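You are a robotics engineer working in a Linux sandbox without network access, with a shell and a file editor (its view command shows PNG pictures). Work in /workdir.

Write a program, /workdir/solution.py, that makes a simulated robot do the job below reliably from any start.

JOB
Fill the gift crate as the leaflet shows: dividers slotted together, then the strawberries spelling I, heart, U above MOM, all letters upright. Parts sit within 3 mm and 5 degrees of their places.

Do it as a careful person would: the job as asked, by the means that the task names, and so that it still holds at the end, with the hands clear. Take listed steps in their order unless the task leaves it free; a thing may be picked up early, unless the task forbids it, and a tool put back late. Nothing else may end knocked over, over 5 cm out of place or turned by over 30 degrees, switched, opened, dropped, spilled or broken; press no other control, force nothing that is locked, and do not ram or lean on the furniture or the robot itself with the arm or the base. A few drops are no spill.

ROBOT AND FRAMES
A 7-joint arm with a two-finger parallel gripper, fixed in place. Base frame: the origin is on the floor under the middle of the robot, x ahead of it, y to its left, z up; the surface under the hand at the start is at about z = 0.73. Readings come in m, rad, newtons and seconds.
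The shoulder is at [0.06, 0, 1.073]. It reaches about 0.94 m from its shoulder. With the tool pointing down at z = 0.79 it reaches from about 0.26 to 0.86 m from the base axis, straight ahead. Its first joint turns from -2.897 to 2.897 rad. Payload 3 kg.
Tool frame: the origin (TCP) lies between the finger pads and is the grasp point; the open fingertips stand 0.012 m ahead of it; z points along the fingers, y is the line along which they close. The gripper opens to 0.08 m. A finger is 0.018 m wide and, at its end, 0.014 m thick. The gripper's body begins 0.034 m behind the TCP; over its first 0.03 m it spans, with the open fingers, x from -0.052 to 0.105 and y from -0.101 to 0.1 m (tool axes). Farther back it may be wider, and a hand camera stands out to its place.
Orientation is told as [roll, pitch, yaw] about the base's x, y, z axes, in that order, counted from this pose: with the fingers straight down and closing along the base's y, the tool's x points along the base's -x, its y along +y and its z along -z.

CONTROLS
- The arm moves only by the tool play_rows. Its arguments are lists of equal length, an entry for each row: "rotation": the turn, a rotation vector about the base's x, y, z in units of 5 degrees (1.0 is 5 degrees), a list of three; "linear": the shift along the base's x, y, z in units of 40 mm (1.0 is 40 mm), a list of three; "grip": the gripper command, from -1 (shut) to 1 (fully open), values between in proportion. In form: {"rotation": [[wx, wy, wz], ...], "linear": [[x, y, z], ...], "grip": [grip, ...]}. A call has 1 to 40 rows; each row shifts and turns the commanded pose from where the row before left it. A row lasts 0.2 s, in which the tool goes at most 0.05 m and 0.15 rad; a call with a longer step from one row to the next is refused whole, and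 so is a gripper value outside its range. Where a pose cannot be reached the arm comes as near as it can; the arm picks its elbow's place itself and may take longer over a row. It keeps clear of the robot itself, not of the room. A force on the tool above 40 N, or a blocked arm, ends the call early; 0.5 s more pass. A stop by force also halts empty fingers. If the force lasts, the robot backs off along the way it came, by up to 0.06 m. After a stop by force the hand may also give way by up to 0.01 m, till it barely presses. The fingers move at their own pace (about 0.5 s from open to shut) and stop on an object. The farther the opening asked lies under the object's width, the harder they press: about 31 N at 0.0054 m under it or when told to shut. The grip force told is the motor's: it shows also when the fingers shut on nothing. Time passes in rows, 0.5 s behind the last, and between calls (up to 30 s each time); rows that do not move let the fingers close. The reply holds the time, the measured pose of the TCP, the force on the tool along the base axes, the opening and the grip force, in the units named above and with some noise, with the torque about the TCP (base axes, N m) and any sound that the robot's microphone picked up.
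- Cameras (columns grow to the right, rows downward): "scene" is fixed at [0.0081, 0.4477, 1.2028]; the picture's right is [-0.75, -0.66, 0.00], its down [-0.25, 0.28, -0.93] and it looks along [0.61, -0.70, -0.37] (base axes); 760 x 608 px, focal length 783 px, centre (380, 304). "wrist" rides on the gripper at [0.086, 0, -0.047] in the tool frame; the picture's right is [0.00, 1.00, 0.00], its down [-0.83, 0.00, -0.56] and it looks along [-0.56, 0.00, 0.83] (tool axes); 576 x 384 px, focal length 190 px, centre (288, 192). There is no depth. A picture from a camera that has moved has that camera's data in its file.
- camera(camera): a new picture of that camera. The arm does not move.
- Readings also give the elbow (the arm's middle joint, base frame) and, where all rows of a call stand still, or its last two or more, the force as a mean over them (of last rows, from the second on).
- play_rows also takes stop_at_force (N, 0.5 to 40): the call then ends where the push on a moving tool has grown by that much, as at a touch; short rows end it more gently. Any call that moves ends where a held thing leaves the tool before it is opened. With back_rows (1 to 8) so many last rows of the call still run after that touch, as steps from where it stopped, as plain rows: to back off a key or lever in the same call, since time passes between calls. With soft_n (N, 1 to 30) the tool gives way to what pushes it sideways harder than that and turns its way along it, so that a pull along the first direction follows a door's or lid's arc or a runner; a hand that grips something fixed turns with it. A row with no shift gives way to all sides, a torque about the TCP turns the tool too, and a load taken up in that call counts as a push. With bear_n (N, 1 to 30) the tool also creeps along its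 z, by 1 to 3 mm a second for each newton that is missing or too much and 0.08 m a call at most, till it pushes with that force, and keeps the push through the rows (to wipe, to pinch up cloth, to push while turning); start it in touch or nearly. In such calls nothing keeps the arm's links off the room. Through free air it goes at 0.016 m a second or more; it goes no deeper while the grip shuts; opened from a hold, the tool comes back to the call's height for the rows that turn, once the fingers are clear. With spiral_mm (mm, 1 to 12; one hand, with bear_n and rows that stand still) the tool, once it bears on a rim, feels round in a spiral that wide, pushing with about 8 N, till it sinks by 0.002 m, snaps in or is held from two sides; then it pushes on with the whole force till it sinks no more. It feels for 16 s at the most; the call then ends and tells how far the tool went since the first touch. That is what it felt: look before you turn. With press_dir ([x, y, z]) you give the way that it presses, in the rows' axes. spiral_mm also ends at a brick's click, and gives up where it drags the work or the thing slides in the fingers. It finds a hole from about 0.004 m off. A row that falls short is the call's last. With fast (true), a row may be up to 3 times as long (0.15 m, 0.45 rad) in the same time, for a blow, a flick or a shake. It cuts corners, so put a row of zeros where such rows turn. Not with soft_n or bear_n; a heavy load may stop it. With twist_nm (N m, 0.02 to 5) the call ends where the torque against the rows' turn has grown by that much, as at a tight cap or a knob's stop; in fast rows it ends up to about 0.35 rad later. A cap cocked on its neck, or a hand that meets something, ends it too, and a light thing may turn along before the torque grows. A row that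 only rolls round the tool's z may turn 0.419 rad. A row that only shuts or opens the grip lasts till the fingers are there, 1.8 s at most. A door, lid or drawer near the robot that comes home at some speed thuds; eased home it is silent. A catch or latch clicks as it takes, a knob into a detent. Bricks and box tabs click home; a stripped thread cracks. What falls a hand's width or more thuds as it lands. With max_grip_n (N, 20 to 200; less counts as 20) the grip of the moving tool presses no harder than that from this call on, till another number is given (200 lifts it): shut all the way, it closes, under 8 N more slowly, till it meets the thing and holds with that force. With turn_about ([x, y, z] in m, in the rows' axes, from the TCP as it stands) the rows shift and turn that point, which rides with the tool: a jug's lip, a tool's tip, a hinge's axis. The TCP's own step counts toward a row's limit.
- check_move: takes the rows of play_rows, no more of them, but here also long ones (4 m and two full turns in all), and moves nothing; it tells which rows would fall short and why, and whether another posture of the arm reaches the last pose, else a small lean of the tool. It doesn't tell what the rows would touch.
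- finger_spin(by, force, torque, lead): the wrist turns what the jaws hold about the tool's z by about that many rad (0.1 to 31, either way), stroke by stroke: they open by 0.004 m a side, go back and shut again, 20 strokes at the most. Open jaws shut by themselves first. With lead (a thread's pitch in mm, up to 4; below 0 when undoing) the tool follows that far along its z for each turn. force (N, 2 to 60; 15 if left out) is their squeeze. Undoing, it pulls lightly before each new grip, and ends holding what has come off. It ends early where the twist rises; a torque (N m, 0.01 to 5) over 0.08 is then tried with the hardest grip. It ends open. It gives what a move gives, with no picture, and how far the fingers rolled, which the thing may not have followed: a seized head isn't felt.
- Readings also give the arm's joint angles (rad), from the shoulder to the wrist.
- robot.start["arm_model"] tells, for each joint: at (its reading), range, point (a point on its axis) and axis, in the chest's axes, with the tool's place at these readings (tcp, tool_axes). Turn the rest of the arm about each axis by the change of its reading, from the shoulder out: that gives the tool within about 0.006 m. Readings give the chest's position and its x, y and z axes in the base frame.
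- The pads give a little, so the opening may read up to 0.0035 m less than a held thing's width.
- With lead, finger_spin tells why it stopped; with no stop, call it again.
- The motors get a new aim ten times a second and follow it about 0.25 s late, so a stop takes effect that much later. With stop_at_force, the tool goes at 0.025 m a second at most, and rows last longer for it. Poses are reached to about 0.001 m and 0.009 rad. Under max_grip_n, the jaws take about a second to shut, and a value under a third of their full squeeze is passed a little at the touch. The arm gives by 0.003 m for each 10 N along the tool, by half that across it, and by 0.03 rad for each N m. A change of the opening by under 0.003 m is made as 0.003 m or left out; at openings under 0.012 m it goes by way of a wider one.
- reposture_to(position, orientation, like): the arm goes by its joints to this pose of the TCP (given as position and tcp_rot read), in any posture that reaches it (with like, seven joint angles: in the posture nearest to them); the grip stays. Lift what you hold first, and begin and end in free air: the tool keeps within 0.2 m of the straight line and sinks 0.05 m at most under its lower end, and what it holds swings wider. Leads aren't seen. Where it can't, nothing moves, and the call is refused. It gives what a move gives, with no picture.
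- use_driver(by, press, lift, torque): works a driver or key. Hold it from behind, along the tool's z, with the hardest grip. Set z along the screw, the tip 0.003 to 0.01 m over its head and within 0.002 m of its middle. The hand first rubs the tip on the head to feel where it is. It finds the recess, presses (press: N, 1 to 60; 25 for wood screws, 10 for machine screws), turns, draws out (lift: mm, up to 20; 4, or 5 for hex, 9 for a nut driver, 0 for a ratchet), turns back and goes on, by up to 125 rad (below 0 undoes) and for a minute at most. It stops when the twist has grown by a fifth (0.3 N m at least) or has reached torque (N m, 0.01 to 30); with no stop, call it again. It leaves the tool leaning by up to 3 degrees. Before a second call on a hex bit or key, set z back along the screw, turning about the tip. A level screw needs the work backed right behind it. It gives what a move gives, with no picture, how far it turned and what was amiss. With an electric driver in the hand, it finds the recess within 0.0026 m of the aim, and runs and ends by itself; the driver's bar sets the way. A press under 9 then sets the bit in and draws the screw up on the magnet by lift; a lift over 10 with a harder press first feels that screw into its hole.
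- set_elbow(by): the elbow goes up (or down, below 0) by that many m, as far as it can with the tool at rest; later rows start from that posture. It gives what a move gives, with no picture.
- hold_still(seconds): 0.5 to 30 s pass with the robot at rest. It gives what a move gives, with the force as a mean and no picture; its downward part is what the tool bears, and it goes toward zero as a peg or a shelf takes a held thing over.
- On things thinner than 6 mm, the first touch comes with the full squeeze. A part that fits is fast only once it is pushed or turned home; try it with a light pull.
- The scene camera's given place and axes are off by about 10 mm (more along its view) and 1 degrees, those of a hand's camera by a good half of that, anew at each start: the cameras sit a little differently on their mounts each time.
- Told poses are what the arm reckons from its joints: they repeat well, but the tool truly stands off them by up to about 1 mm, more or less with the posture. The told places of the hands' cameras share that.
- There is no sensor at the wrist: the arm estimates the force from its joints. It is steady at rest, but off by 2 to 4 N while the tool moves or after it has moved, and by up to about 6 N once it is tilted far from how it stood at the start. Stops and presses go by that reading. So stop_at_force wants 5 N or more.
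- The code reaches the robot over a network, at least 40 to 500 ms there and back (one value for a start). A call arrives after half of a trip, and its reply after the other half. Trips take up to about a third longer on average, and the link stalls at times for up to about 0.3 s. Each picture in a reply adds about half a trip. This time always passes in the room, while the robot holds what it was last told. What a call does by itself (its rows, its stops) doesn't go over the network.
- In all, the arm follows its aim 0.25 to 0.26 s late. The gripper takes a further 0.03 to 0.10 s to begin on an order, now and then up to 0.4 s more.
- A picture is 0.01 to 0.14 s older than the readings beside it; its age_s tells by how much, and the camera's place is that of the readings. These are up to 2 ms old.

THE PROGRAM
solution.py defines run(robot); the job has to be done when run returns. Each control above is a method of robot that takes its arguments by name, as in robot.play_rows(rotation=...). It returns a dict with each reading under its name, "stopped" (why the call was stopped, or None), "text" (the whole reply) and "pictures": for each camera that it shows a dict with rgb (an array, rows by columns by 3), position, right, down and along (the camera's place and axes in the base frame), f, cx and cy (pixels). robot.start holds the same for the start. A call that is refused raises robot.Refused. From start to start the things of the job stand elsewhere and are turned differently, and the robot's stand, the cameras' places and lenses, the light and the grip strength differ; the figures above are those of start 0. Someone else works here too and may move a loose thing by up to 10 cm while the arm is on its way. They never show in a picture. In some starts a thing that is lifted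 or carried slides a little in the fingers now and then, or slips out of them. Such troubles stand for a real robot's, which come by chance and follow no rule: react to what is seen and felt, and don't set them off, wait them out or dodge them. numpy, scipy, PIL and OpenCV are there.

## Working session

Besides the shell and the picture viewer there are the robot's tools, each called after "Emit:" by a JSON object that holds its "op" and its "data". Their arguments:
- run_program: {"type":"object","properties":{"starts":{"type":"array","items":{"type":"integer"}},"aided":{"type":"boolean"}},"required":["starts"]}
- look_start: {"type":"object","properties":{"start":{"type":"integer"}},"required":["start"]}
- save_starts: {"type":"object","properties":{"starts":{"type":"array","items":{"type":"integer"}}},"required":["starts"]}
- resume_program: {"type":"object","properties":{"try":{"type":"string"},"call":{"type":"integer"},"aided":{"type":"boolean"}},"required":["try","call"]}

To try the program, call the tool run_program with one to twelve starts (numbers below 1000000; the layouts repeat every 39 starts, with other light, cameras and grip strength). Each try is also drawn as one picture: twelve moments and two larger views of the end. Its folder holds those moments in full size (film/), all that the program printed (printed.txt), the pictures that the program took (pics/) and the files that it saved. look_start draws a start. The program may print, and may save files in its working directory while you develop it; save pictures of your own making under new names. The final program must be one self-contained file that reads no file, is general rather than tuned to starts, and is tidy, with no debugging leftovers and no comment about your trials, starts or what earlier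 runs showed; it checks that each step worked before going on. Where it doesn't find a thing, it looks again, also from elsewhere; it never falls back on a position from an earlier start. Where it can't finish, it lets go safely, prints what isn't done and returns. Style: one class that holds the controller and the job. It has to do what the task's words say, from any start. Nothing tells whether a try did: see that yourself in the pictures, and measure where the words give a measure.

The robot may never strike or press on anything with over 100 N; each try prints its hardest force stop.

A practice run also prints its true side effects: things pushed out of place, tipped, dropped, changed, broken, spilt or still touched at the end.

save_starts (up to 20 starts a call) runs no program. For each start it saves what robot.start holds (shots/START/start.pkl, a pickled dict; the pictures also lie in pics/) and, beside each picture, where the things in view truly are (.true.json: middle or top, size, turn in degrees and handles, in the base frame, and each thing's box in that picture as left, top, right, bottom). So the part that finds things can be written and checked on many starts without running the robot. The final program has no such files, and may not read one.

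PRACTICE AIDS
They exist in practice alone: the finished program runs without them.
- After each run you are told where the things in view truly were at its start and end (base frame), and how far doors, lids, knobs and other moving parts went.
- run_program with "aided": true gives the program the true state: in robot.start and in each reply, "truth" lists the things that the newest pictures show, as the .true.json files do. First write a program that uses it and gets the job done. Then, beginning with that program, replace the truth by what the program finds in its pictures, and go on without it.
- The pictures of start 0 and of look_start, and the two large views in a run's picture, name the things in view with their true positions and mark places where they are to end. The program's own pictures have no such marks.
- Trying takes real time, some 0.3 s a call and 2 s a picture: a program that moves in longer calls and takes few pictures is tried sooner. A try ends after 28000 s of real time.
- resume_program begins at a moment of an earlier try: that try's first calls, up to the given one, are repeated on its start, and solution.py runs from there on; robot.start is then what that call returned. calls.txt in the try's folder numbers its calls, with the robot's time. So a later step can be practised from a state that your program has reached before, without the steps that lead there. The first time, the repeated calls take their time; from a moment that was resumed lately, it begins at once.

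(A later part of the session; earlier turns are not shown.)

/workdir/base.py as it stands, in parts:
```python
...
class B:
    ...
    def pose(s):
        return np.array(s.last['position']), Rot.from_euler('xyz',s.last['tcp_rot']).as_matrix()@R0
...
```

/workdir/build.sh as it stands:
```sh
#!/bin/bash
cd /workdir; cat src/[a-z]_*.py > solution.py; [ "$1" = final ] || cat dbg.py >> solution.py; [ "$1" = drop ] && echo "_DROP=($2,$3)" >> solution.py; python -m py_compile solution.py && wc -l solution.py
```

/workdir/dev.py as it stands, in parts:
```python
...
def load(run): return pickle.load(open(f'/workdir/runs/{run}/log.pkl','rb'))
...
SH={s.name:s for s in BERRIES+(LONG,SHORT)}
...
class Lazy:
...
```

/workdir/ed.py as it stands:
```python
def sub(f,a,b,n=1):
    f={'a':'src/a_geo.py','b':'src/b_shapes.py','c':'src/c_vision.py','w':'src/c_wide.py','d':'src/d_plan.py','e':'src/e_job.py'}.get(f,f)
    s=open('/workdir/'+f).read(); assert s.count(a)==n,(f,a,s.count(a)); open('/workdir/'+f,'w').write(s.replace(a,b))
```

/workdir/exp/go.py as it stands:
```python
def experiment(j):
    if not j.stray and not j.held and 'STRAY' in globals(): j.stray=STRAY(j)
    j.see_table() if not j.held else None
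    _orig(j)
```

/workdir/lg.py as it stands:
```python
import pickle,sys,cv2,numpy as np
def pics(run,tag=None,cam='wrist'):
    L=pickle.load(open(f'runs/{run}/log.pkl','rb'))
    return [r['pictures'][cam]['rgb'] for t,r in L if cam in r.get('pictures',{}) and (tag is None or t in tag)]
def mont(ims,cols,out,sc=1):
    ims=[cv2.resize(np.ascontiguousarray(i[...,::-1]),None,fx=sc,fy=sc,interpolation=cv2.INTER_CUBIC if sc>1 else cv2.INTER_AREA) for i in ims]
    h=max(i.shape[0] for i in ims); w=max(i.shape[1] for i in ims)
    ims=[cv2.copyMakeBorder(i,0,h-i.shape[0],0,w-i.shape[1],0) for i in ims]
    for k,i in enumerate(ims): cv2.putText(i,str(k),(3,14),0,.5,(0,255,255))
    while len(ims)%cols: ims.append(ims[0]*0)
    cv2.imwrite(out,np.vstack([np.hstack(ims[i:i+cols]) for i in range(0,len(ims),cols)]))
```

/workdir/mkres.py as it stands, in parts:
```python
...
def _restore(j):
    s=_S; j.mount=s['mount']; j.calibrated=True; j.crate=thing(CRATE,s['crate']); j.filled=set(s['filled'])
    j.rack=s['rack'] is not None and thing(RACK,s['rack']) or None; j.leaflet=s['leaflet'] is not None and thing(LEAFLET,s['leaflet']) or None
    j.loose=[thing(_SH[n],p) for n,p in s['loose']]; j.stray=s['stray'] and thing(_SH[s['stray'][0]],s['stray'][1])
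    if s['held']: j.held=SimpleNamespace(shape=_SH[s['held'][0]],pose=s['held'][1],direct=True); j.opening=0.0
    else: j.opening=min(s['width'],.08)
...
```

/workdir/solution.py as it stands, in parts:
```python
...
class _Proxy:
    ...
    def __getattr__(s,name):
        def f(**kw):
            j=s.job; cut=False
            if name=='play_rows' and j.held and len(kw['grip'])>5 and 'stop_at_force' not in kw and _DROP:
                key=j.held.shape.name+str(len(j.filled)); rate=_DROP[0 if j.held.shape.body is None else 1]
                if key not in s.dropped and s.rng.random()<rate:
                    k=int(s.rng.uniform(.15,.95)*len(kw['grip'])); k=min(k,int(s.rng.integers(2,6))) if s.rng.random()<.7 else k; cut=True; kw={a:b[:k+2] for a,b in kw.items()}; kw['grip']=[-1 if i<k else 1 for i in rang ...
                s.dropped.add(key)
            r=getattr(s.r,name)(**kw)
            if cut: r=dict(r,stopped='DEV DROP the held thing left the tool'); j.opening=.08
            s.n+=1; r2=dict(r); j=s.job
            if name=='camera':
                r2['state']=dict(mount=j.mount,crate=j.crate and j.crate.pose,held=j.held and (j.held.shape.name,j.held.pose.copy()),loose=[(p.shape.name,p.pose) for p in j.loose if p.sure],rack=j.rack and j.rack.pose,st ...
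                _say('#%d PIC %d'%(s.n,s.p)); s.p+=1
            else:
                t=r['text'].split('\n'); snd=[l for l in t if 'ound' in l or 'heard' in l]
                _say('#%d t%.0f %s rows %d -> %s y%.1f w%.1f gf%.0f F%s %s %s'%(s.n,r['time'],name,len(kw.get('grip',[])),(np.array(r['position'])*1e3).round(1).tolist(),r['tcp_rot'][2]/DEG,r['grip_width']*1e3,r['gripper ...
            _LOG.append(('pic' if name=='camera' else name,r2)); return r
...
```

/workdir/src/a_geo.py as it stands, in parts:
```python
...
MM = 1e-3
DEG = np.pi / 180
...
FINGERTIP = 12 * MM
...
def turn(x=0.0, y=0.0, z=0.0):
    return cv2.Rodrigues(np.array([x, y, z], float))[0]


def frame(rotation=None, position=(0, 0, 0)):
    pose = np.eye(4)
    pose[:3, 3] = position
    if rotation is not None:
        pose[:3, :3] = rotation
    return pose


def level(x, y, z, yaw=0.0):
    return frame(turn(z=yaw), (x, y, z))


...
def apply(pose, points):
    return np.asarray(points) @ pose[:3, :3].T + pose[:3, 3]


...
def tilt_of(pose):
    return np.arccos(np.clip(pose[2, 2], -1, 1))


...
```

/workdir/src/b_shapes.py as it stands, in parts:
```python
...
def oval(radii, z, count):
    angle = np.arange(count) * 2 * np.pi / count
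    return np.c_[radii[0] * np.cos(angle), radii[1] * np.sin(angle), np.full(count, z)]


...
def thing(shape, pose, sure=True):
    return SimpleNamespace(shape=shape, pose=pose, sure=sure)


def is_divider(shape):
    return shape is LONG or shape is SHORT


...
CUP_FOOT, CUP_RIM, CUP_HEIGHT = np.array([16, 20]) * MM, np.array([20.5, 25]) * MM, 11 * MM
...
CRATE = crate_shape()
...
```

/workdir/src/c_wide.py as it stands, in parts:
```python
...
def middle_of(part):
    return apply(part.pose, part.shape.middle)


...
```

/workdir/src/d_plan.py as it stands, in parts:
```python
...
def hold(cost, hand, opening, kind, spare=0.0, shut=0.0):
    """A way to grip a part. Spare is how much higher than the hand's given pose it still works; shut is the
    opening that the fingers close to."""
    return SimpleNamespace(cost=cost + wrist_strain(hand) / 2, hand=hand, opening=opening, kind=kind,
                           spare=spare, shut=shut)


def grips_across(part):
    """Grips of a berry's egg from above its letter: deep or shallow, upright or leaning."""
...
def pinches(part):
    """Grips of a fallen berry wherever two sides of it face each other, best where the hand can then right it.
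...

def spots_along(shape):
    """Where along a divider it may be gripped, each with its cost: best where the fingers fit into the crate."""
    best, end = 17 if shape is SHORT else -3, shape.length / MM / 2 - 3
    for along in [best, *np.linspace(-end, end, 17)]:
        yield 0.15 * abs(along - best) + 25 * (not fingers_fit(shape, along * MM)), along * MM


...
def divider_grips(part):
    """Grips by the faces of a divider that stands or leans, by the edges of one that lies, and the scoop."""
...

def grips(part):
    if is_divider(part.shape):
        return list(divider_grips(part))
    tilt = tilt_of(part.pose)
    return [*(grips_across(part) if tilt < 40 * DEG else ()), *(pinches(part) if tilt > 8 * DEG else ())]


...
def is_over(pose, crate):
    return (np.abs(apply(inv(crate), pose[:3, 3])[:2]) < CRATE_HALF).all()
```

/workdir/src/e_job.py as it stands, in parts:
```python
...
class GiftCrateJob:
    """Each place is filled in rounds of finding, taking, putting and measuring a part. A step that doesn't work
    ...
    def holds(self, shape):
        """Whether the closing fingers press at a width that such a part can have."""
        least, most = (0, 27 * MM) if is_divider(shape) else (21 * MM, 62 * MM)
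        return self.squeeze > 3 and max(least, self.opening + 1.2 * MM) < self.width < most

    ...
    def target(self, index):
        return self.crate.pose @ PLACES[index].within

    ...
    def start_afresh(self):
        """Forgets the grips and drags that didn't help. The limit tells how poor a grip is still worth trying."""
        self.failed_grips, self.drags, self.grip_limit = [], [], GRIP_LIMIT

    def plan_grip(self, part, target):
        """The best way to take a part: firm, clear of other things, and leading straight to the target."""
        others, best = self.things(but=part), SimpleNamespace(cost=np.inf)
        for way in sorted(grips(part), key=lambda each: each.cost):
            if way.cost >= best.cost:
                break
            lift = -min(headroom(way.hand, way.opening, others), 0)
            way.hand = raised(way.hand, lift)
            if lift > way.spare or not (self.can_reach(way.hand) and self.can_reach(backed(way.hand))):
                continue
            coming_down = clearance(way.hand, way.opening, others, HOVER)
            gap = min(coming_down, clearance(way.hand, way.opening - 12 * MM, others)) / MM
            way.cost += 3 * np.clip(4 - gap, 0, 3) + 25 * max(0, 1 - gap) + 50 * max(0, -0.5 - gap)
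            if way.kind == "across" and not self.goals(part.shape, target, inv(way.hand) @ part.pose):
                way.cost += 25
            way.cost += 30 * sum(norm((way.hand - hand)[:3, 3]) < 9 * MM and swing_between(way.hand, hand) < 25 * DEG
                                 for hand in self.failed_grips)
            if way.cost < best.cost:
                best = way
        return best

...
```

```bash
cd /workdir && cat > p52.py <<'E'
from ed import sub
sub('d','''def spots_along(shape):''','''def cup_pinches(part):
    """Grips of a berry on its side by the cup's thickness, where the rim stands out over the egg. They can't
    right it, but they get it out of a cell."""
    middle = middle_of(part)
    egg, cup = ((apply(part.pose, points) - middle) / MM for points in (
        part.shape.hull[part.shape.hull[:, 2] > CUP_HEIGHT + MM], oval(CUP_RIM, CUP_HEIGHT / 2, 60)))
    for pitch, roll, yaw in product(range(-20, 21, 10), range(-30, 31, 10), range(0, 360, 10)):
        rotation = turn(z=yaw * DEG) @ turn(y=pitch * DEG) @ turn(x=roll * DEG)
        askew = np.arccos(min(1, abs(rotation[:, 1] @ part.pose[:3, 2]))) / DEG
        for aside in range(-21, 22, 3) if askew < 20 else ():
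            under, held = (points[np.abs(points[:, 0] - aside) < half]
                           for points, half in ((egg @ rotation, 9), (cup @ rotation, 7)))
            _, centre, top = held[held[:, 2].argmax()]
            tip = max(under[:, 2].max() - 1, top - 9)
            if top - tip > 4:
                hand = frame(rotation, middle) @ level(aside * MM, centre * MM, FINGERTIP + tip * MM)
                cost = 35 + 0.1 * np.hypot(pitch, roll) + 0.3 * askew + 3 * (9 - top + tip) + 0.2 * abs(aside)
                yield hold(cost, hand, 32 * MM, "pinch", 1.5 * MM, shut=3 * MM)


def spots_along(shape):''')
sub('d','''def grips(part):
    if is_divider(part.shape):
        return list(divider_grips(part))
    tilt = tilt_of(part.pose)
    return [*(grips_across(part) if tilt < 40 * DEG else ()), *(pinches(part) if tilt > 8 * DEG else ())]
''','''def grips(part, in_crate):
    if is_divider(part.shape):
        return list(divider_grips(part))
    tilt = tilt_of(part.pose)
    kinds = ((grips_across, tilt < 40 * DEG), (pinches, tilt > 8 * DEG), (cup_pinches, in_crate))
    return [way for ways, apt in kinds if apt for way in ways(part)]
''')
sub('e','sorted(grips(part), key','sorted(grips(part, is_over(part.pose, self.crate.pose)), key')
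sub('e','else (21 * MM, 62 * MM)','else (8 * MM, 62 * MM)')
E
PYTHONPATH=. python p52.py && cat > t31.py <<'E'
from dev import *
for run,pics,idx in (('045_start1008',(15,31,65),4),('044_start1006',(58,82,101,206),7)):
    L=load(run); V=Lazy(L)
    for f in [r for t,r in L if t=='find' and r['pic'] in pics]:
        s=V[f['pic']-1].state; crate=thing(CRATE,s['crate']); part=thing(SH[f['guess'][0]],f['pose'])
        j=GiftCrateJob.__new__(GiftCrateJob); j.crate=crate; j.filled=set(s['filled']); j.loose=[]; j.rack=j.leaflet=None; j.beyond_reach=[]; j.start_afresh()
        t=time.time(); n=len(list(cup_pinches(part))); t=time.time()-t; w=j.plan_grip(part,j.target(idx))
        print(run,f['pic'],'tilt %.0f n %d %.1fs'%(tilt_of(part.pose)/DEG,n,t),w.kind,'c%.0f o%.0f'%(w.cost,w.opening/MM),'tip in berry',(apply(inv(part.pose)@w.hand,[0,0,-FINGERTIP])/MM).round(),'lean %.0f z %.0f'%(tilt_of(w.hand)/DEG,w.hand[2,3]/MM-736-12))
E
python t31.py; python mkres.py 044_start1008 186 go
```

```text
045_start1008 15 tilt 119 n 826 0.2s pinch c47 o32 tip in berry [13.  0.  8.] lean 14 z 33
045_start1008 31 tilt 114 n 1014 0.2s pinch c44 o32 tip in berry [13. -1.  8.] lean 14 z 34
045_start1008 65 tilt 119 n 764 0.2s pinch c48 o32 tip in berry [13.  7.  7.] lean 22 z 34
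044_start1006 58 tilt 101 n 1142 0.2s pinch c40 o32 tip in berry [-12.  -6.   7.] lean 10 z 35
044_start1006 82 tilt 103 n 1190 0.2s pinch c40 o32 tip in berry [-12.  -4.   8.] lean 0 z 35
044_start1006 101 tilt 113 n 1254 0.2s pinch c40 o32 tip in berry [-12.  -4.   8.] lean 10 z 35
ok
```

Emit:
{"op": "resume_program", "data": {"try": "044_start1008", "call": 186, "aided": true}}

```text
start 1008: the program ran to its end; ended at 930 s after 250 calls; force stops 0; side effects: none; picture: runs/053_start1008/film.png
truly, at the start (base frame, m): gift crate middle [0.599, 0.338, 0.745], turned -50.0 degrees; long divider middle [0.462, 0.549, 0.75], turned -41.0 degrees; short divider middle [0.41, 0.488, 0.75], turned -41.0 degrees; short divider middle [0.436, 0.519, 0.75], turned -41.0 degrees; white letter strawberry middle [0.833, 0.112, 0.753], turned -27.0 degrees; red heart strawberry middle [0.717, 0.223, 0.753], turned 71.0 degrees; pink letter strawberry middle [0.78, 0.264, 0.752], turned -33.0 degrees; brown letter strawberry middle [0.833, 0.218, 0.753], turned -53.0 degrees; beige letter strawberry middle [0.885, 0.172, 0.753], turned -19.0 degrees; brown letter strawberry middle [0.714, 0.089, 0.749], turned 112.0 degrees; divider rack middle [0.436, 0.519, 0.738], turned -41.0 degrees
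truly, at the end (base frame, m): gift crate middle [0.591, 0.289, 0.745], turned -48.0 degrees; long divider middle [0.591, 0.289, 0.748], turned -48.0 degrees; short divider middle [0.572, 0.31, 0.748], turned -138.0 degrees; short divider middle [0.609, 0.268, 0.748], turned -138.0 degrees; white letter strawberry middle [0.579, 0.354, 0.755], turned -48.0 degrees; red heart strawberry middle [0.616, 0.314, 0.755], turned -48.0 degrees; pink letter strawberry middle [0.653, 0.271, 0.754], turned -47.0 degrees; brown letter strawberry middle [0.605, 0.225, 0.755], turned -48.0 degrees; beige letter strawberry middle [0.567, 0.268, 0.755], turned -48.0 degrees; brown letter strawberry middle [0.529, 0.309, 0.755], turned -48.0 degrees; baking tray middle [0.806, 0.187, 0.735], turned -41.0 degrees; crate leaflet middle [0.83, 0.505, 0.863], turned -47.0 degrees; divider rack middle [0.436, 0.519, 0.738], turned -41.0 degrees
The crate is filled.
ERR 0,-0,0/0 -0,0,0/0 -1,0,0/0 -0,-0,0/0 -2,0,0/0 -1,-1,0/1 -0,0,0/0 -0,1,0/0 1,1,0/0
calls 250 pics 72 cpu 132
```

```bash
cd /workdir && ./tr.sh 053_start1008 0 60 | grep  "grip(\|!!\|^[0-9/]* = heart\|drag\|park" | cut -c1-140 | head -20; sed -n '170p;176p' runs/044_start1006/calls.txt; python mkres.py 044_start1006 176 go
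```

```text
18/8 = heart<591 287 780 y-105 t121> q0.12 TRUTH d[-0.9, -36.9, 17.9] tilt116 dyaw-71
24/11 = heart<607 299 762 y-80 t115> q0.61 TRUTH d[-1.0, 0.2, 1.9] tilt116 dyaw-7
30/14 = heart<607 299 761 y-88 t116> q0.56 TRUTH d[-0.1, 0.1, 0.9] tilt116 dyaw2
35/15 grip(heart<607 299 761 y-88 t116> q0.56, pinch c45 o32 <602 312 780 y18 t22>)
37/15 park(4)
52/19 grip(heart<421 241 757 y-152 t131> q0.65, pinch c52 o66 <430 251 750 y90 t0>)
54/19 park(4)
69/23 grip(heart<414 231 755 y-102 t123> q0.67, pinch c40 o64 <411 244 754 y120 t50>)
71/23 park(4)
86/27 grip(heart<420 228 730 y-74 t0> q0.79, across c1 o50 <428 230 757 y15 t0>)
100/31 = heart<615 311 735 y-47 t0> q0.77 TRUTH d[-0.4, -0.3, -0.4] tilt0 dyaw0
170 326.9 s camera
176 342.0 s camera
ok
```

Emit:
{"op": "resume_program", "data": {"try": "044_start1006", "call": 176, "aided": true}}

```text
start 1006: the program ran to its end; ended at 351 s after 4 calls; force stops 0; side effects: none; picture: runs/054_start1006/film.png
truly, at the start (base frame, m): gift crate middle [0.609, -0.077, 0.745], turned -74.0 degrees; long divider middle [0.666, 0.167, 0.75], turned -85.0 degrees; short divider middle [0.586, 0.16, 0.75], turned -85.0 degrees; short divider middle [0.626, 0.164, 0.75], turned -85.0 degrees; white letter strawberry middle [0.514, -0.371, 0.749], turned -132.0 degrees; red heart strawberry middle [0.606, -0.461, 0.753], turned 69.0 degrees; pink letter strawberry middle [0.686, -0.303, 0.752], turned 6.0 degrees; brown letter strawberry middle [0.684, -0.385, 0.753], turned -100.0 degrees; beige letter strawberry middle [0.686, -0.455, 0.753], turned -66.0 degrees; brown letter strawberry middle [0.604, -0.322, 0.753], turned -23.0 degrees; baking tray middle [0.642, -0.387, 0.735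], turned -88.0 degrees
truly, at the end (base frame, m): gift crate middle [0.614, -0.075, 0.745], turned -74.0 degrees; long divider middle [0.614, -0.075, 0.748], turned -74.0 degrees; short divider middle [0.606, -0.048, 0.748], turned -164.0 degrees; short divider middle [0.621, -0.102, 0.748], turned -164.0 degrees; white letter strawberry middle [0.632, -0.012, 0.755], turned -74.0 degrees; red heart strawberry middle [0.647, -0.065, 0.755], turned -74.0 degrees; pink letter strawberry middle [0.663, -0.12, 0.754], turned -73.0 degrees; brown letter strawberry middle [0.684, -0.385, 0.753], turned -100.0 degrees; beige letter strawberry middle [0.686, -0.455, 0.753], turned -66.0 degrees; brown letter strawberry middle [0.591, -0.092, 0.756], turned -160.0 degrees; baking tray middle [0.642, -0.387, 0.735], turned -88.0 degrees; crate leaflet middle [0.902, -0.105, 0.863], turned -84.0 degrees
32, in g
    try: r=fn(self,*a,**k)
           ~~^^^^^^^^^^^^^
  File "solution.py", line 1673, in enclose
    way = self.approach(part, target)
  File "solution.py", line 1634, in approach
    found = self.see_part(self.look(), part)
  File "solution.py", line 2032, in g
    try: r=fn(self,*a,**k)
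           ~~^^^^^^^^^^^^^
  File "solution.py", line 1517, in see_part
    if part.view_count > 1:
       ^^^^^^^^^^^^^^^
AttributeError: 'types.SimpleNamespace' object has no attribute 'view_count'

ERR -0,-0,0/0 -0,0,0/0 -1,0,0/0t1 0,-0,0/0 -1,-1,0/0 1,-0,0/1 66,6,-14/-86t100 385,-3,-2/8 -46,6,-14/-86t100
calls 4 pics 2 cpu 0
```

```bash
cd /workdir && sed -i "s/j.loose=\[thing(_SH\[n\],p) for n,p in s\['loose'\]\]/j.loose=[SimpleNamespace(shape=_SH[n],pose=p,sure=True,view_count=1) for n,p in s['loose']]/" mkres.py && (echo 'STRAY=lambda j: thing(BERRY_M,level(.565,-.031,.76),sure=False)'; cat exp/go.py) > exp/go6.py && python mkres.py 044_start1006 176 go6
```

```text
ok
```

Emit:
{"op": "resume_program", "data": {"try": "044_start1006", "call": 176, "aided": true}}

```text
start 1006: the program ran to its end; ended at 668 s after 131 calls; force stops 0; side effects: none; picture: runs/055_start1006/film.png
truly, at the start (base frame, m): gift crate middle [0.609, -0.077, 0.745], turned -74.0 degrees; long divider middle [0.666, 0.167, 0.75], turned -85.0 degrees; short divider middle [0.586, 0.16, 0.75], turned -85.0 degrees; short divider middle [0.626, 0.164, 0.75], turned -85.0 degrees; white letter strawberry middle [0.514, -0.371, 0.749], turned -132.0 degrees; red heart strawberry middle [0.606, -0.461, 0.753], turned 69.0 degrees; pink letter strawberry middle [0.686, -0.303, 0.752], turned 6.0 degrees; brown letter strawberry middle [0.684, -0.385, 0.753], turned -100.0 degrees; beige letter strawberry middle [0.686, -0.455, 0.753], turned -66.0 degrees; brown letter strawberry middle [0.604, -0.322, 0.753], turned -23.0 degrees; baking tray middle [0.642, -0.387, 0.735], turned -88.0 degrees
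truly, at the end (base frame, m): gift crate middle [0.615, -0.076, 0.745], turned -74.0 degrees; long divider middle [0.616, -0.077, 0.748], turned -74.0 degrees; short divider middle [0.608, -0.05, 0.748], turned -164.0 degrees; short divider middle [0.623, -0.103, 0.748], turned -164.0 degrees; white letter strawberry middle [0.633, -0.013, 0.755], turned -74.0 degrees; red heart strawberry middle [0.649, -0.066, 0.755], turned -74.0 degrees; pink letter strawberry middle [0.664, -0.121, 0.754], turned -73.0 degrees; brown letter strawberry middle [0.6, -0.14, 0.755], turned -73.0 degrees; beige letter strawberry middle [0.585, -0.086, 0.755], turned -73.0 degrees; brown letter strawberry middle [0.569, -0.033, 0.755], turned -73.0 degrees; crate leaflet middle [0.902, -0.105, 0.863], turned -84.0 degrees; divider rack middle [0.624, 0.164, 0.738], turned -85.0 degrees; baking tray middle [0.642, -0.387, 0.735], turned -88.0 degrees
The crate is filled.
ERR 1,1,0/0 0,-1,0/0 0,-0,0/0 0,-0,0/0 -0,0,0/0 1,-0,0/1 2,1,0/1 1,1,0/1 1,1,0/1
calls 131 pics 38 cpu 84
```

```bash
cd /workdir && cp -r src old/src_055 && ./build.sh drop 0 0.5 && sed -i "s/k=min(k,int(s.rng.integers(2,6))) if s.rng.random()<.7 else k;/k=len(kw['grip'])-int(s.rng.integers(2,5));/" solution.py && grep -c "integers(2,5)" solution.py; rm -rf runs/006_* runs/017_* runs/018_* runs/019_* runs/020_*
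```

```text
2076 solution.py
1
```

Emit:
{"op": "run_program", "data": {"starts": [1015,1016,1017,1018,1019,1020,1021,1022,1023,1024], "aided": true}}

```text
start 1015: the program ran to its end; ended at 1083 s after 371 calls; force stops 0; side effects: none; picture: runs/056_start1015/film.png
truly, at the start (base frame, m): gift crate middle [0.626, -0.089, 0.745], turned -158.0 degrees; long divider middle [0.663, 0.213, 0.75], turned -62.0 degrees; short divider middle [0.592, 0.175, 0.75], turned -62.0 degrees; short divider middle [0.627, 0.194, 0.75], turned -62.0 degrees; white letter strawberry middle [0.519, -0.255, 0.749], turned -64.0 degrees; red heart strawberry middle [0.515, -0.346, 0.749], turned -124.0 degrees; pink letter strawberry middle [0.683, -0.286, 0.752], turned -82.0 degrees; brown letter strawberry middle [0.69, -0.382, 0.753], turned -4.0 degrees; beige letter strawberry middle [0.614, -0.439, 0.753], turned 88.0 degrees; brown letter strawberry middle [0.605, -0.27, 0.753], turned -25.0 degrees; divider rack middle [0.627, 0.194, 0.738], turned -62.0 degrees
truly, at the end (base frame, m): gift crate middle [0.631, -0.091, 0.745], turned -158.0 degrees; long divider middle [0.631, -0.091, 0.748], turned -158.0 degrees; short divider middle [0.657, -0.081, 0.748], turned -68.0 degrees; short divider middle [0.605, -0.101, 0.748], turned -68.0 degrees; white letter strawberry middle [0.695, -0.104, 0.755], turned -158.0 degrees; red heart strawberry middle [0.644, -0.124, 0.755], turned -156.0 degrees; pink letter strawberry middle [0.592, -0.145, 0.754], turned -157.0 degrees; brown letter strawberry middle [0.567, -0.082, 0.755], turned -158.0 degrees; beige letter strawberry middle [0.618, -0.062, 0.755], turned -156.0 degrees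; brown letter strawberry middle [0.67, -0.04, 0.755], turned -158.0 degrees; crate leaflet middle [0.92, -0.042, 0.863], turned -91.0 degrees; baking tray middle [0.642, -0.357, 0.735], turned -90.0 degrees; divider rack middle [0.627, 0.194, 0.738], turned -62.0 degrees
berry I: it slipped out of the fingers
berry I: the fingers missed it
berry I: it slipped out of the fingers
berry I: it slipped out of the fingers
berry I: it slipped out of the fingers
berry I: it slipped out of the fingers
The crate is filled.
ERR 0,0,0/0 0,-0,0/0 -0,0,0/0 2,1,0/0 0,0,0/2 0,0,0/1 1,0,0/0 1,1,0/2 -0,1,0/0
calls 371 pics 114 cpu 404

start 1016: the program ran to its end; ended at 822 s after 332 calls; force stops 0; side effects: none; picture: runs/056_start1016/film.png
truly, at the start (base frame, m): gift crate middle [0.571, 0.357, 0.745], turned 45.0 degrees; long divider middle [0.436, 0.57, 0.75], turned -45.0 degrees; short divider middle [0.379, 0.513, 0.75], turned -45.0 degrees; short divider middle [0.407, 0.542, 0.75], turned -45.0 degrees; white letter strawberry middle [0.8, 0.131, 0.753], turned -32.0 degrees; red heart strawberry middle [0.604, 0.191, 0.749], turned 33.0 degrees; pink letter strawberry middle [0.759, 0.287, 0.752], turned -38.0 degrees; brown letter strawberry middle [0.808, 0.236, 0.753], turned -58.0 degrees; beige letter strawberry middle [0.856, 0.187, 0.753], turned -24.0 degrees; brown letter strawberry middle [0.698, 0.24, 0.753], turned 126.0 degrees; divider rack middle [0.407, 0.542, 0.738], turned -45.0 degrees
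truly, at the end (base frame, m): gift crate middle [0.568, 0.363, 0.745], turned 45.0 degrees; long divider middle [0.568, 0.363, 0.748], turned -135.0 degrees; short divider middle [0.588, 0.382, 0.748], turned -45.0 degrees; short divider middle [0.548, 0.343, 0.748], turned -45.0 degrees; white letter strawberry middle [0.502, 0.349, 0.755], turned 46.0 degrees; red heart strawberry middle [0.542, 0.389, 0.755], turned 45.0 degrees; pink letter strawberry middle [0.582, 0.428, 0.754], turned 45.0 degrees; brown letter strawberry middle [0.63, 0.379, 0.755], turned 45.0 degrees; beige letter strawberry middle [0.59, 0.34, 0.755], turned 46.0 degrees; brown letter strawberry middle [0.551, 0.301, 0.755], turned 45.0 degrees; divider rack middle [0.407, 0.541, 0.738], turned -45.0 degrees; crate leaflet middle [0.736, 0.624, 0.863], turned -40.0 degrees; baking tray middle [0.778, 0.207, 0.735], turned -46.0 degrees
berry I: it slipped out of the fingers
berry heart: it slipped out of the fingers
berry U: it slipped out of the fingers
berry M: it slipped out of the fingers
The crate is filled.
ERR 0,-0,0/0 -0,0,0/0 -1,0,0/0 -1,2,0/1 0,2,0/0 -0,1,0/0 0,1,0/0 -1,1,0/1 -1,0,0/0
calls 332 pics 99 cpu 347

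start 1017: the program ran to its end; ended at 1005 s after 413 calls; force stops 0; side effects: none; picture: runs/056_start1017/film.png
truly, at the start (base frame, m): gift crate middle [0.492, 0.396, 0.745], turned -132.0 degrees; long divider middle [0.363, 0.647, 0.75], turned -35.0 degrees; short divider middle [0.318, 0.582, 0.75], turned -35.0 degrees; short divider middle [0.34, 0.614, 0.75], turned -35.0 degrees; white letter strawberry middle [0.704, 0.183, 0.753], turned -46.0 degrees; red heart strawberry middle [0.606, 0.305, 0.753], turned -80.0 degrees; pink letter strawberry middle [0.704, 0.344, 0.752], turned -52.0 degrees; brown letter strawberry middle [0.739, 0.283, 0.753], turned -72.0 degrees; beige letter strawberry middle [0.773, 0.223, 0.753], turned -38.0 degrees; brown letter strawberry middle [0.669, 0.243, 0.753], turned -55.0 degrees; baking tray middle [0.703, 0.262, 0.735], turned -60.0 degrees
truly, at the end (base frame, m): gift crate middle [0.488, 0.406, 0.745], turned -131.0 degrees; long divider middle [0.488, 0.406, 0.748], turned -131.0 degrees; short divider middle [0.47, 0.385, 0.748], turned -41.0 degrees; short divider middle [0.507, 0.427, 0.748], turned -41.0 degrees; white letter strawberry middle [0.425, 0.386, 0.755], turned 50.0 degrees; red heart strawberry middle [0.463, 0.429, 0.755], turned 48.0 degrees; pink letter strawberry middle [0.5, 0.471, 0.754], turned 49.0 degrees; brown letter strawberry middle [0.55, 0.426, 0.755], turned 49.0 degrees; beige letter strawberry middle [0.513, 0.384, 0.755], turned 48.0 degrees; brown letter strawberry middle [0.476, 0.343, 0.755], turned 49.0 degrees; divider rack middle [0.341, 0.615, 0.738], turned -35.0 degrees; baking tray middle [0.703, 0.262, 0.735], turned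 -60.0 degrees; crate leaflet middle [0.715, 0.623, 0.863], turned -37.0 degrees
berry M: it slipped out of the fingers
berry O: it slipped out of the fingers
berry M: it slipped out of the fingers
berry M: it slipped out of the fingers
berry M: it slipped out of the fingers
berry M: it slipped out of the fingers
berry M: it slipped out of the fingers
The crate is filled.
ERR 0,0,0/0 -0,-0,0/0 -1,-0,0/0 -0,-1,0/1 1,-1,0/-1 1,-1,0/0 1,1,0/0 -0,-0,0/-1 -0,-1,0/0
calls 413 pics 124 cpu 472

start 1018: the program ran to its end; ended at 782 s after 352 calls; force stops 0; side effects: none; picture: runs/056_start1018/film.png
truly, at the start (base frame, m): gift crate middle [0.619, -0.141, 0.745], turned -99.0 degrees; long divider middle [0.67, 0.143, 0.75], turned -97.0 degrees; short divider middle [0.591, 0.152, 0.75], turned -97.0 degrees; short divider middle [0.63, 0.148, 0.75], turned -97.0 degrees; white letter strawberry middle [0.568, -0.46, 0.753], turned -57.0 degrees; red heart strawberry middle [0.61, -0.321, 0.753], turned -117.0 degrees; pink letter strawberry middle [0.69, -0.33, 0.752], turned -89.0 degrees; brown letter strawberry middle [0.681, -0.4, 0.753], turned -109.0 degrees; beige letter strawberry middle [0.673, -0.469, 0.753], turned -75.0 degrees; brown letter strawberry middle [0.602, -0.39, 0.753], turned -92.0 degrees
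truly, at the end (base frame, m): gift crate middle [0.626, -0.137, 0.745], turned -100.0 degrees; long divider middle [0.625, -0.137, 0.748], turned -100.0 degrees; short divider middle [0.621, -0.165, 0.748], turned 170.0 degrees; short divider middle [0.63, -0.11, 0.748], turned 170.0 degrees; white letter strawberry middle [0.671, -0.089, 0.755], turned -100.0 degrees; red heart strawberry middle [0.661, -0.143, 0.755], turned -98.0 degrees; pink letter strawberry middle [0.651, -0.198, 0.754], turned -99.0 degrees; brown letter strawberry middle [0.584, -0.187, 0.755], turned -99.0 degrees; beige letter strawberry middle [0.594, -0.131, 0.755], turned -100.0 degrees; brown letter strawberry middle [0.604, -0.076, 0.755], turned -101.0 degrees; crate leaflet middle [0.869, -0.103, 0.863], turned -93.0 degrees; baking tray middle [0.64, -0.395, 0.735], turned -97.0 degrees; divider rack middle [0.631, 0.148, 0.738], turned -96.0 degrees
berry I: it slipped out of the fingers
berry I: the fingers missed it
berry U: it is no longer where it was
berry M: it slipped out of the fingers
berry O: it slipped out of the fingers
The crate is filled.
ERR 0,-1,0/0 -1,-1,0/0 -0,-0,0/0 1,1,0/0 -0,1,0/2 -0,0,0/1 -0,1,0/-1 -0,0,0/0 1,0,0/1
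calls 352 pics 105 cpu 197

start 1019: the program ran to its end; ended at 959 s after 381 calls; force stops 0; side effects: none; picture: runs/056_start1019/film.png
truly, at the start (base frame, m): gift crate middle [0.622, -0.009, 0.745], turned -2.0 degrees; long divider middle [0.67, 0.221, 0.75], turned -96.0 degrees; short divider middle [0.591, 0.23, 0.75], turned -96.0 degrees; short divider middle [0.631, 0.225, 0.75], turned -96.0 degrees; white letter strawberry middle [0.598, -0.364, 0.753], turned -76.0 degrees; red heart strawberry middle [0.485, -0.267, 0.749], turned -108.0 degrees; pink letter strawberry middle [0.697, -0.217, 0.752], turned -70.0 degrees; brown letter strawberry middle [0.678, -0.295, 0.753], turned -102.0 degrees; beige letter strawberry middle [0.678, -0.364, 0.753], turned -68.0 degrees; brown letter strawberry middle [0.598, -0.295, 0.753], turned -85.0 degrees; baking tray middle [0.636, -0.295, 0.735], turned -90.0 degrees
truly, at the end (base frame, m): gift crate middle [0.624, -0.005, 0.745], turned -2.0 degrees; long divider middle [0.625, -0.005, 0.748], turned 178.0 degrees; short divider middle [0.653, -0.006, 0.748], turned -92.0 degrees; short divider middle [0.596, -0.005, 0.748], turned -92.0 degrees; white letter strawberry middle [0.57, 0.031, 0.755], turned -1.0 degrees; red heart strawberry middle [0.626, 0.031, 0.755], turned -1.0 degrees; pink letter strawberry middle [0.681, 0.027, 0.754], turned -1.0 degrees; brown letter strawberry middle [0.679, -0.04, 0.755], turned -2.0 degrees; beige letter strawberry middle [0.623, -0.039, 0.755], turned -2.0 degrees; brown letter strawberry middle [0.567, -0.036, 0.755], turned -2.0 degrees; crate leaflet middle [0.874, 0.013, 0.863], turned -92.0 degrees; divider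 rack middle [0.63, 0.225, 0.738], turned -96.0 degrees; baking tray middle [0.636, -0.295, 0.735], turned -90.0 degrees
long divider: it slipped out of the fingers
berry I: it slipped out of the fingers
berry I: it slipped out of the fingers
berry heart: it slipped out of the fingers
The crate is filled.
ERR 1,0,0/0 -1,-0,0/0 0,-1,0/0 1,-1,0/1 1,1,0/1 -0,-1,0/1 0,0,0/0 0,-1,0/0 0,-0,0/0
calls 381 pics 111 cpu 308

start 1020: the program ran to its end; ended at 608 s after 269 calls; force stops 0; side effects: none; picture: runs/056_start1020/film.png
truly, at the start (base frame, m): gift crate middle [0.563, -0.025, 0.745], turned 161.0 degrees; long divider middle [0.669, 0.228, 0.75], turned -94.0 degrees; short divider middle [0.589, 0.234, 0.75], turned -94.0 degrees; short divider middle [0.629, 0.231, 0.75], turned -94.0 degrees; white letter strawberry middle [0.61, -0.367, 0.753], turned -75.0 degrees; red heart strawberry middle [0.514, -0.214, 0.749], turned -22.0 degrees; pink letter strawberry middle [0.688, -0.226, 0.752], turned -81.0 degrees; brown letter strawberry middle [0.689, -0.297, 0.753], turned -101.0 degrees; beige letter strawberry middle [0.69, -0.366, 0.753], turned -67.0 degrees; brown letter strawberry middle [0.609, -0.298, 0.753], turned -84.0 degrees; divider rack middle [0.629, 0.231, 0.738], turned -94.0 degrees
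truly, at the end (base frame, m): gift crate middle [0.568, -0.025, 0.745], turned 162.0 degrees; long divider middle [0.568, -0.025, 0.748], turned 162.0 degrees; short divider middle [0.541, -0.016, 0.748], turned -108.0 degrees; short divider middle [0.594, -0.034, 0.748], turned -108.0 degrees; white letter strawberry middle [0.526, 0.026, 0.755], turned -18.0 degrees; red heart strawberry middle [0.579, 0.008, 0.755], turned -20.0 degrees; pink letter strawberry middle [0.632, -0.008, 0.754], turned -18.0 degrees; brown letter strawberry middle [0.611, -0.075, 0.755], turned -18.0 degrees; beige letter strawberry middle [0.558, -0.055, 0.755], turned -19.0 degrees; brown letter strawberry middle [0.504, -0.039, 0.755], turned -18.0 degrees; divider rack middle [0.63, 0.231, 0.738], turned -94.0 degrees; crate leaflet middle [0.886, -0.067, 0.863], turned -87.0 degrees; baking tray middle [0.648, -0.297, 0.735], turned -89.0 degrees
berry heart: it slipped out of the fingers
The crate is filled.
ERR 0,0,0/0 0,0,0/0 -1,0,0/0 0,1,0/0 0,-0,0/-2 -0,1,0/0 -1,-0,0/0 -0,1,0/-1 0,-1,0/0
calls 269 pics 79 cpu 91

start 1021: the program ran to its end; ended at 668 s after 274 calls; force stops 0; side effects: none; picture: runs/056_start1021/film.png
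truly, at the start (base frame, m): gift crate middle [0.571, -0.027, 0.745], turned -119.0 degrees; long divider middle [0.665, 0.207, 0.75], turned -94.0 degrees; short divider middle [0.585, 0.213, 0.75], turned -94.0 degrees; short divider middle [0.625, 0.21, 0.75], turned -94.0 degrees; white letter strawberry middle [0.512, -0.27, 0.749], turned 25.0 degrees; red heart strawberry middle [0.597, -0.226, 0.753], turned -110.0 degrees; pink letter strawberry middle [0.678, -0.225, 0.752], turned -82.0 degrees; brown letter strawberry middle [0.688, -0.375, 0.753], turned 44.0 degrees; beige letter strawberry middle [0.569, -0.385, 0.753], turned 149.0 degrees; brown letter strawberry middle [0.598, -0.295, 0.753], turned -85.0 degrees; baking tray middle [0.636, -0.295, 0.735], turned -90.0 degrees; divider rack middle [0.625, 0.21, 0.738], turned -94.0 degrees; crate leaflet middle [0.904, -0.027, 0.863], turned -83.0 degrees
truly, at the end (base frame, m): gift crate middle [0.572, -0.024, 0.745], turned -119.0 degrees; long divider middle [0.572, -0.024, 0.748], turned -119.0 degrees; short divider middle [0.586, 0.0, 0.748], turned 151.0 degrees; short divider middle [0.558, -0.049, 0.748], turned 151.0 degrees; white letter strawberry middle [0.63, 0.007, 0.755], turned -119.0 degrees; red heart strawberry middle [0.602, -0.041, 0.755], turned -119.0 degrees; pink letter strawberry middle [0.575, -0.091, 0.754], turned -118.0 degrees; brown letter strawberry middle [0.516, -0.057, 0.755], turned -116.0 degrees; beige letter strawberry middle [0.544, -0.008, 0.755], turned -120.0 degrees; brown letter strawberry middle [0.571, 0.041, 0.755], turned -119.0 degrees; divider rack middle [0.624, 0.21, 0.738], turned -95.0 degrees; baking tray middle [0.636, -0.295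, 0.735], turned -90.0 degrees; crate leaflet middle [0.904, -0.027, 0.863], turned -83.0 degrees
berry U: it slipped out of the fingers
berry M: it slipped out of the fingers
The crate is filled.
ERR 0,-0,0/0 1,-0,0/0 -0,-1,0/0 1,1,0/0 0,-1,0/0 1,0,0/1 -0,1,0/0 -0,1,0/-1 0,0,0/3
calls 274 pics 81 cpu 120

start 1022: the program ran to its end; ended at 693 s after 302 calls; force stops 0; side effects: none; picture: runs/056_start1022/film.png
truly, at the start (base frame, m): gift crate middle [0.47, 0.376, 0.745], turned -34.0 degrees; long divider middle [0.381, 0.632, 0.75], turned -60.0 degrees; short divider middle [0.311, 0.593, 0.75], turned -60.0 degrees; short divider middle [0.346, 0.613, 0.75], turned -60.0 degrees; white letter strawberry middle [0.751, 0.165, 0.753], turned -31.0 degrees; red heart strawberry middle [0.637, 0.249, 0.753], turned -146.0 degrees; pink letter strawberry middle [0.709, 0.32, 0.752], turned -37.0 degrees; brown letter strawberry middle [0.759, 0.27, 0.753], turned -57.0 degrees; beige letter strawberry middle [0.807, 0.221, 0.753], turned -23.0 degrees; brown letter strawberry middle [0.702, 0.214, 0.753], turned -40.0 degrees; divider rack middle [0.346, 0.613, 0.738], turned -60.0 degrees
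truly, at the end (base frame, m): gift crate middle [0.471, 0.385, 0.745], turned -34.0 degrees; long divider middle [0.471, 0.384, 0.748], turned -34.0 degrees; short divider middle [0.494, 0.369, 0.748], turned -124.0 degrees; short divider middle [0.447, 0.4, 0.748], turned -124.0 degrees; white letter strawberry middle [0.444, 0.445, 0.755], turned -34.0 degrees; red heart strawberry middle [0.49, 0.414, 0.755], turned -33.0 degrees; pink letter strawberry middle [0.537, 0.382, 0.754], turned -34.0 degrees; brown letter strawberry middle [0.499, 0.326, 0.755], turned -34.0 degrees; beige letter strawberry middle [0.453, 0.358, 0.755], turned -35.0 degrees; brown letter strawberry middle [0.407, 0.39, 0.755], turned -34.0 degrees; divider rack middle [0.346, 0.613, 0.738], turned -60.0 degrees; crate leaflet middle [0.688, 0.648, 0.863], turned -39.0 degrees; baking tray middle [0.729, 0.241, 0.735], turned -45.0 degrees
berry I: it slipped out of the fingers
berry M: it is no longer where it was
The crate is filled.
ERR 1,-1,0/0 -1,0,0/0 -0,-0,0/0 0,-0,0/0 -0,-0,0/1 0,-1,0/0 0,1,0/0 0,1,0/-1 0,-0,0/0
calls 302 pics 90 cpu 152

start 1023: the program ran to its end; ended at 750 s after 331 calls; force stops 0; side effects: none; picture: runs/056_start1023/film.png
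truly, at the start (base frame, m): gift crate middle [0.621, -0.14, 0.745], turned -88.0 degrees; long divider middle [0.67, 0.097, 0.75], turned -95.0 degrees; short divider middle [0.59, 0.104, 0.75], turned -95.0 degrees; short divider middle [0.63, 0.101, 0.75], turned -95.0 degrees; white letter strawberry middle [0.615, -0.472, 0.753], turned -71.0 degrees; red heart strawberry middle [0.6, -0.387, 0.753], turned 20.0 degrees; pink letter strawberry middle [0.682, -0.325, 0.752], turned -77.0 degrees; brown letter strawberry middle [0.688, -0.395, 0.753], turned -97.0 degrees; beige letter strawberry middle [0.695, -0.464, 0.753], turned -63.0 degrees; brown letter strawberry middle [0.518, -0.391, 0.749], turned -177.0 degrees
truly, at the end (base frame, m): gift crate middle [0.621, -0.136, 0.745], turned -88.0 degrees; long divider middle [0.621, -0.136, 0.748], turned -88.0 degrees; short divider middle [0.622, -0.164, 0.748], turned -178.0 degrees; short divider middle [0.62, -0.108, 0.748], turned -178.0 degrees; white letter strawberry middle [0.654, -0.078, 0.755], turned -87.0 degrees; red heart strawberry middle [0.656, -0.135, 0.755], turned -88.0 degrees; pink letter strawberry middle [0.658, -0.191, 0.754], turned -87.0 degrees; brown letter strawberry middle [0.59, -0.193, 0.755], turned -88.0 degrees; beige letter strawberry middle [0.588, -0.137, 0.755], turned -88.0 degrees; brown letter strawberry middle [0.587, -0.081, 0.755], turned -88.0 degrees; divider rack middle [0.63, 0.101, 0.738], turned -96.0 degrees; crate leaflet middle [0.913, -0.127, 0.863], turned -88.0 degrees; baking tray middle [0.647, -0.399, 0.735], turned -85.0 degrees
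berry I: it is no longer where it was
berry I: it slipped out of the fingers
berry heart: the fingers met something on their way down
berry M: it slipped out of the fingers
berry M: it slipped out of the fingers
The crate is filled.
ERR 0,0,0/0 -0,0,0/0 0,-0,0/0 -1,0,0/1 0,0,0/0 0,0,0/1 -0,1,0/0 -0,-0,0/0 -0,0,0/0
calls 331 pics 100 cpu 164

start 1024: the program ran to its end; ended at 673 s after 290 calls; force stops 0; side effects: none; picture: runs/056_start1024/film.png
truly, at the start (base frame, m): gift crate middle [0.486, 0.467, 0.745], turned -141.0 degrees; long divider middle [0.374, 0.71, 0.75], turned -50.0 degrees; short divider middle [0.312, 0.658, 0.75], turned -50.0 degrees; short divider middle [0.343, 0.684, 0.75], turned -50.0 degrees; white letter strawberry middle [0.768, 0.247, 0.753], turned -31.0 degrees; red heart strawberry middle [0.67, 0.345, 0.753], turned -65.0 degrees; pink letter strawberry middle [0.726, 0.402, 0.752], turned -37.0 degrees; brown letter strawberry middle [0.776, 0.352, 0.753], turned -57.0 degrees; beige letter strawberry middle [0.825, 0.303, 0.753], turned -23.0 degrees; brown letter strawberry middle [0.572, 0.295, 0.749], turned 164.0 degrees; divider rack middle [0.343, 0.684, 0.738], turned -50.0 degrees
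truly, at the end (base frame, m): gift crate middle [0.485, 0.47, 0.745], turned -141.0 degrees; long divider middle [0.485, 0.47, 0.748], turned -141.0 degrees; short divider middle [0.463, 0.452, 0.748], turned -51.0 degrees; short divider middle [0.507, 0.487, 0.748], turned -51.0 degrees; white letter strawberry middle [0.418, 0.463, 0.755], turned 38.0 degrees; red heart strawberry middle [0.463, 0.498, 0.755], turned 40.0 degrees; pink letter strawberry middle [0.506, 0.533, 0.754], turned 39.0 degrees; brown letter strawberry middle [0.549, 0.48, 0.755], turned 39.0 degrees; beige letter strawberry middle [0.506, 0.445, 0.755], turned 37.0 degrees; brown letter strawberry middle [0.461, 0.411, 0.755], turned 39.0 degrees; divider rack middle [0.343, 0.684, 0.738], turned -50.0 degrees; crate leaflet middle [0.73, 0.677, 0.863], turned -54.0 degrees; baking tray middle [0.747, 0.323, 0.735], turned -45.0 degrees
berry I: it slipped out of the fingers
berry U: it slipped out of the fingers
berry M: it slipped out of the fingers
The crate is filled.
ERR -0,0,0/0 -0,0,0/0 -1,0,0/0 -0,2,0/-1 1,1,0/1 -0,1,0/0 0,2,0/0 1,0,0/-2 0,0,0/0
calls 290 pics 86 cpu 166
```

```bash
cd /workdir && cat build.sh && ./build.sh final && python lint.py | grep -v shadows; wc -l solution.py; awk 'length>120' solution.py | head; ls
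```

```text
#!/bin/bash
cd /workdir; cat src/[a-z]_*.py > solution.py; [ "$1" = final ] || cat dbg.py >> solution.py; [ "$1" = drop ] && echo "_DROP=($2,$3)" >> solution.py; python -m py_compile solution.py && wc -l solution.py
1979 solution.py
unused method __init__
unused fn run
1979 solution.py
__pycache__
base.py
bm0.pkl
bm0.py
bm1.pkl
bm1.py
brows.pkl
build.sh
cal0.py
cal5.pkl
cs.npy
cs.py
cs2.py
dbg.py
dev.py
e1.py
e2.py
e3.py
e4.py
e5.py
e6.py
ed.py
exp
exp.sh
finds.pkl
held.py
lay.py
lf.py
lg.py
lint.py
lk.npy
lk.py
lk2.py
meas.py
mkres.py
mont.py
mounts.pkl
nud.py
old
p50.py
p51.py
p52.py
pics
res_017.pkl
res_018.pkl
runs
shots
show.py
solution.py
src
start0
survey.npy
t1.py
t10.py
t11.py
t12.py
t13.py
t14.py
t15.py
t16.py
t17.py
t18.py
t2.py
t20.py
t21.py
t22.py
t23.py
t24.py
t25.py
t26.py
t27.py
t28.py
t28b.py
t29.py
t3.py
t30.py
t31.py
t4.py
t5.py
t6.py
t7.py
t8.py
t9.py
tr.sh
v
vis.py
```

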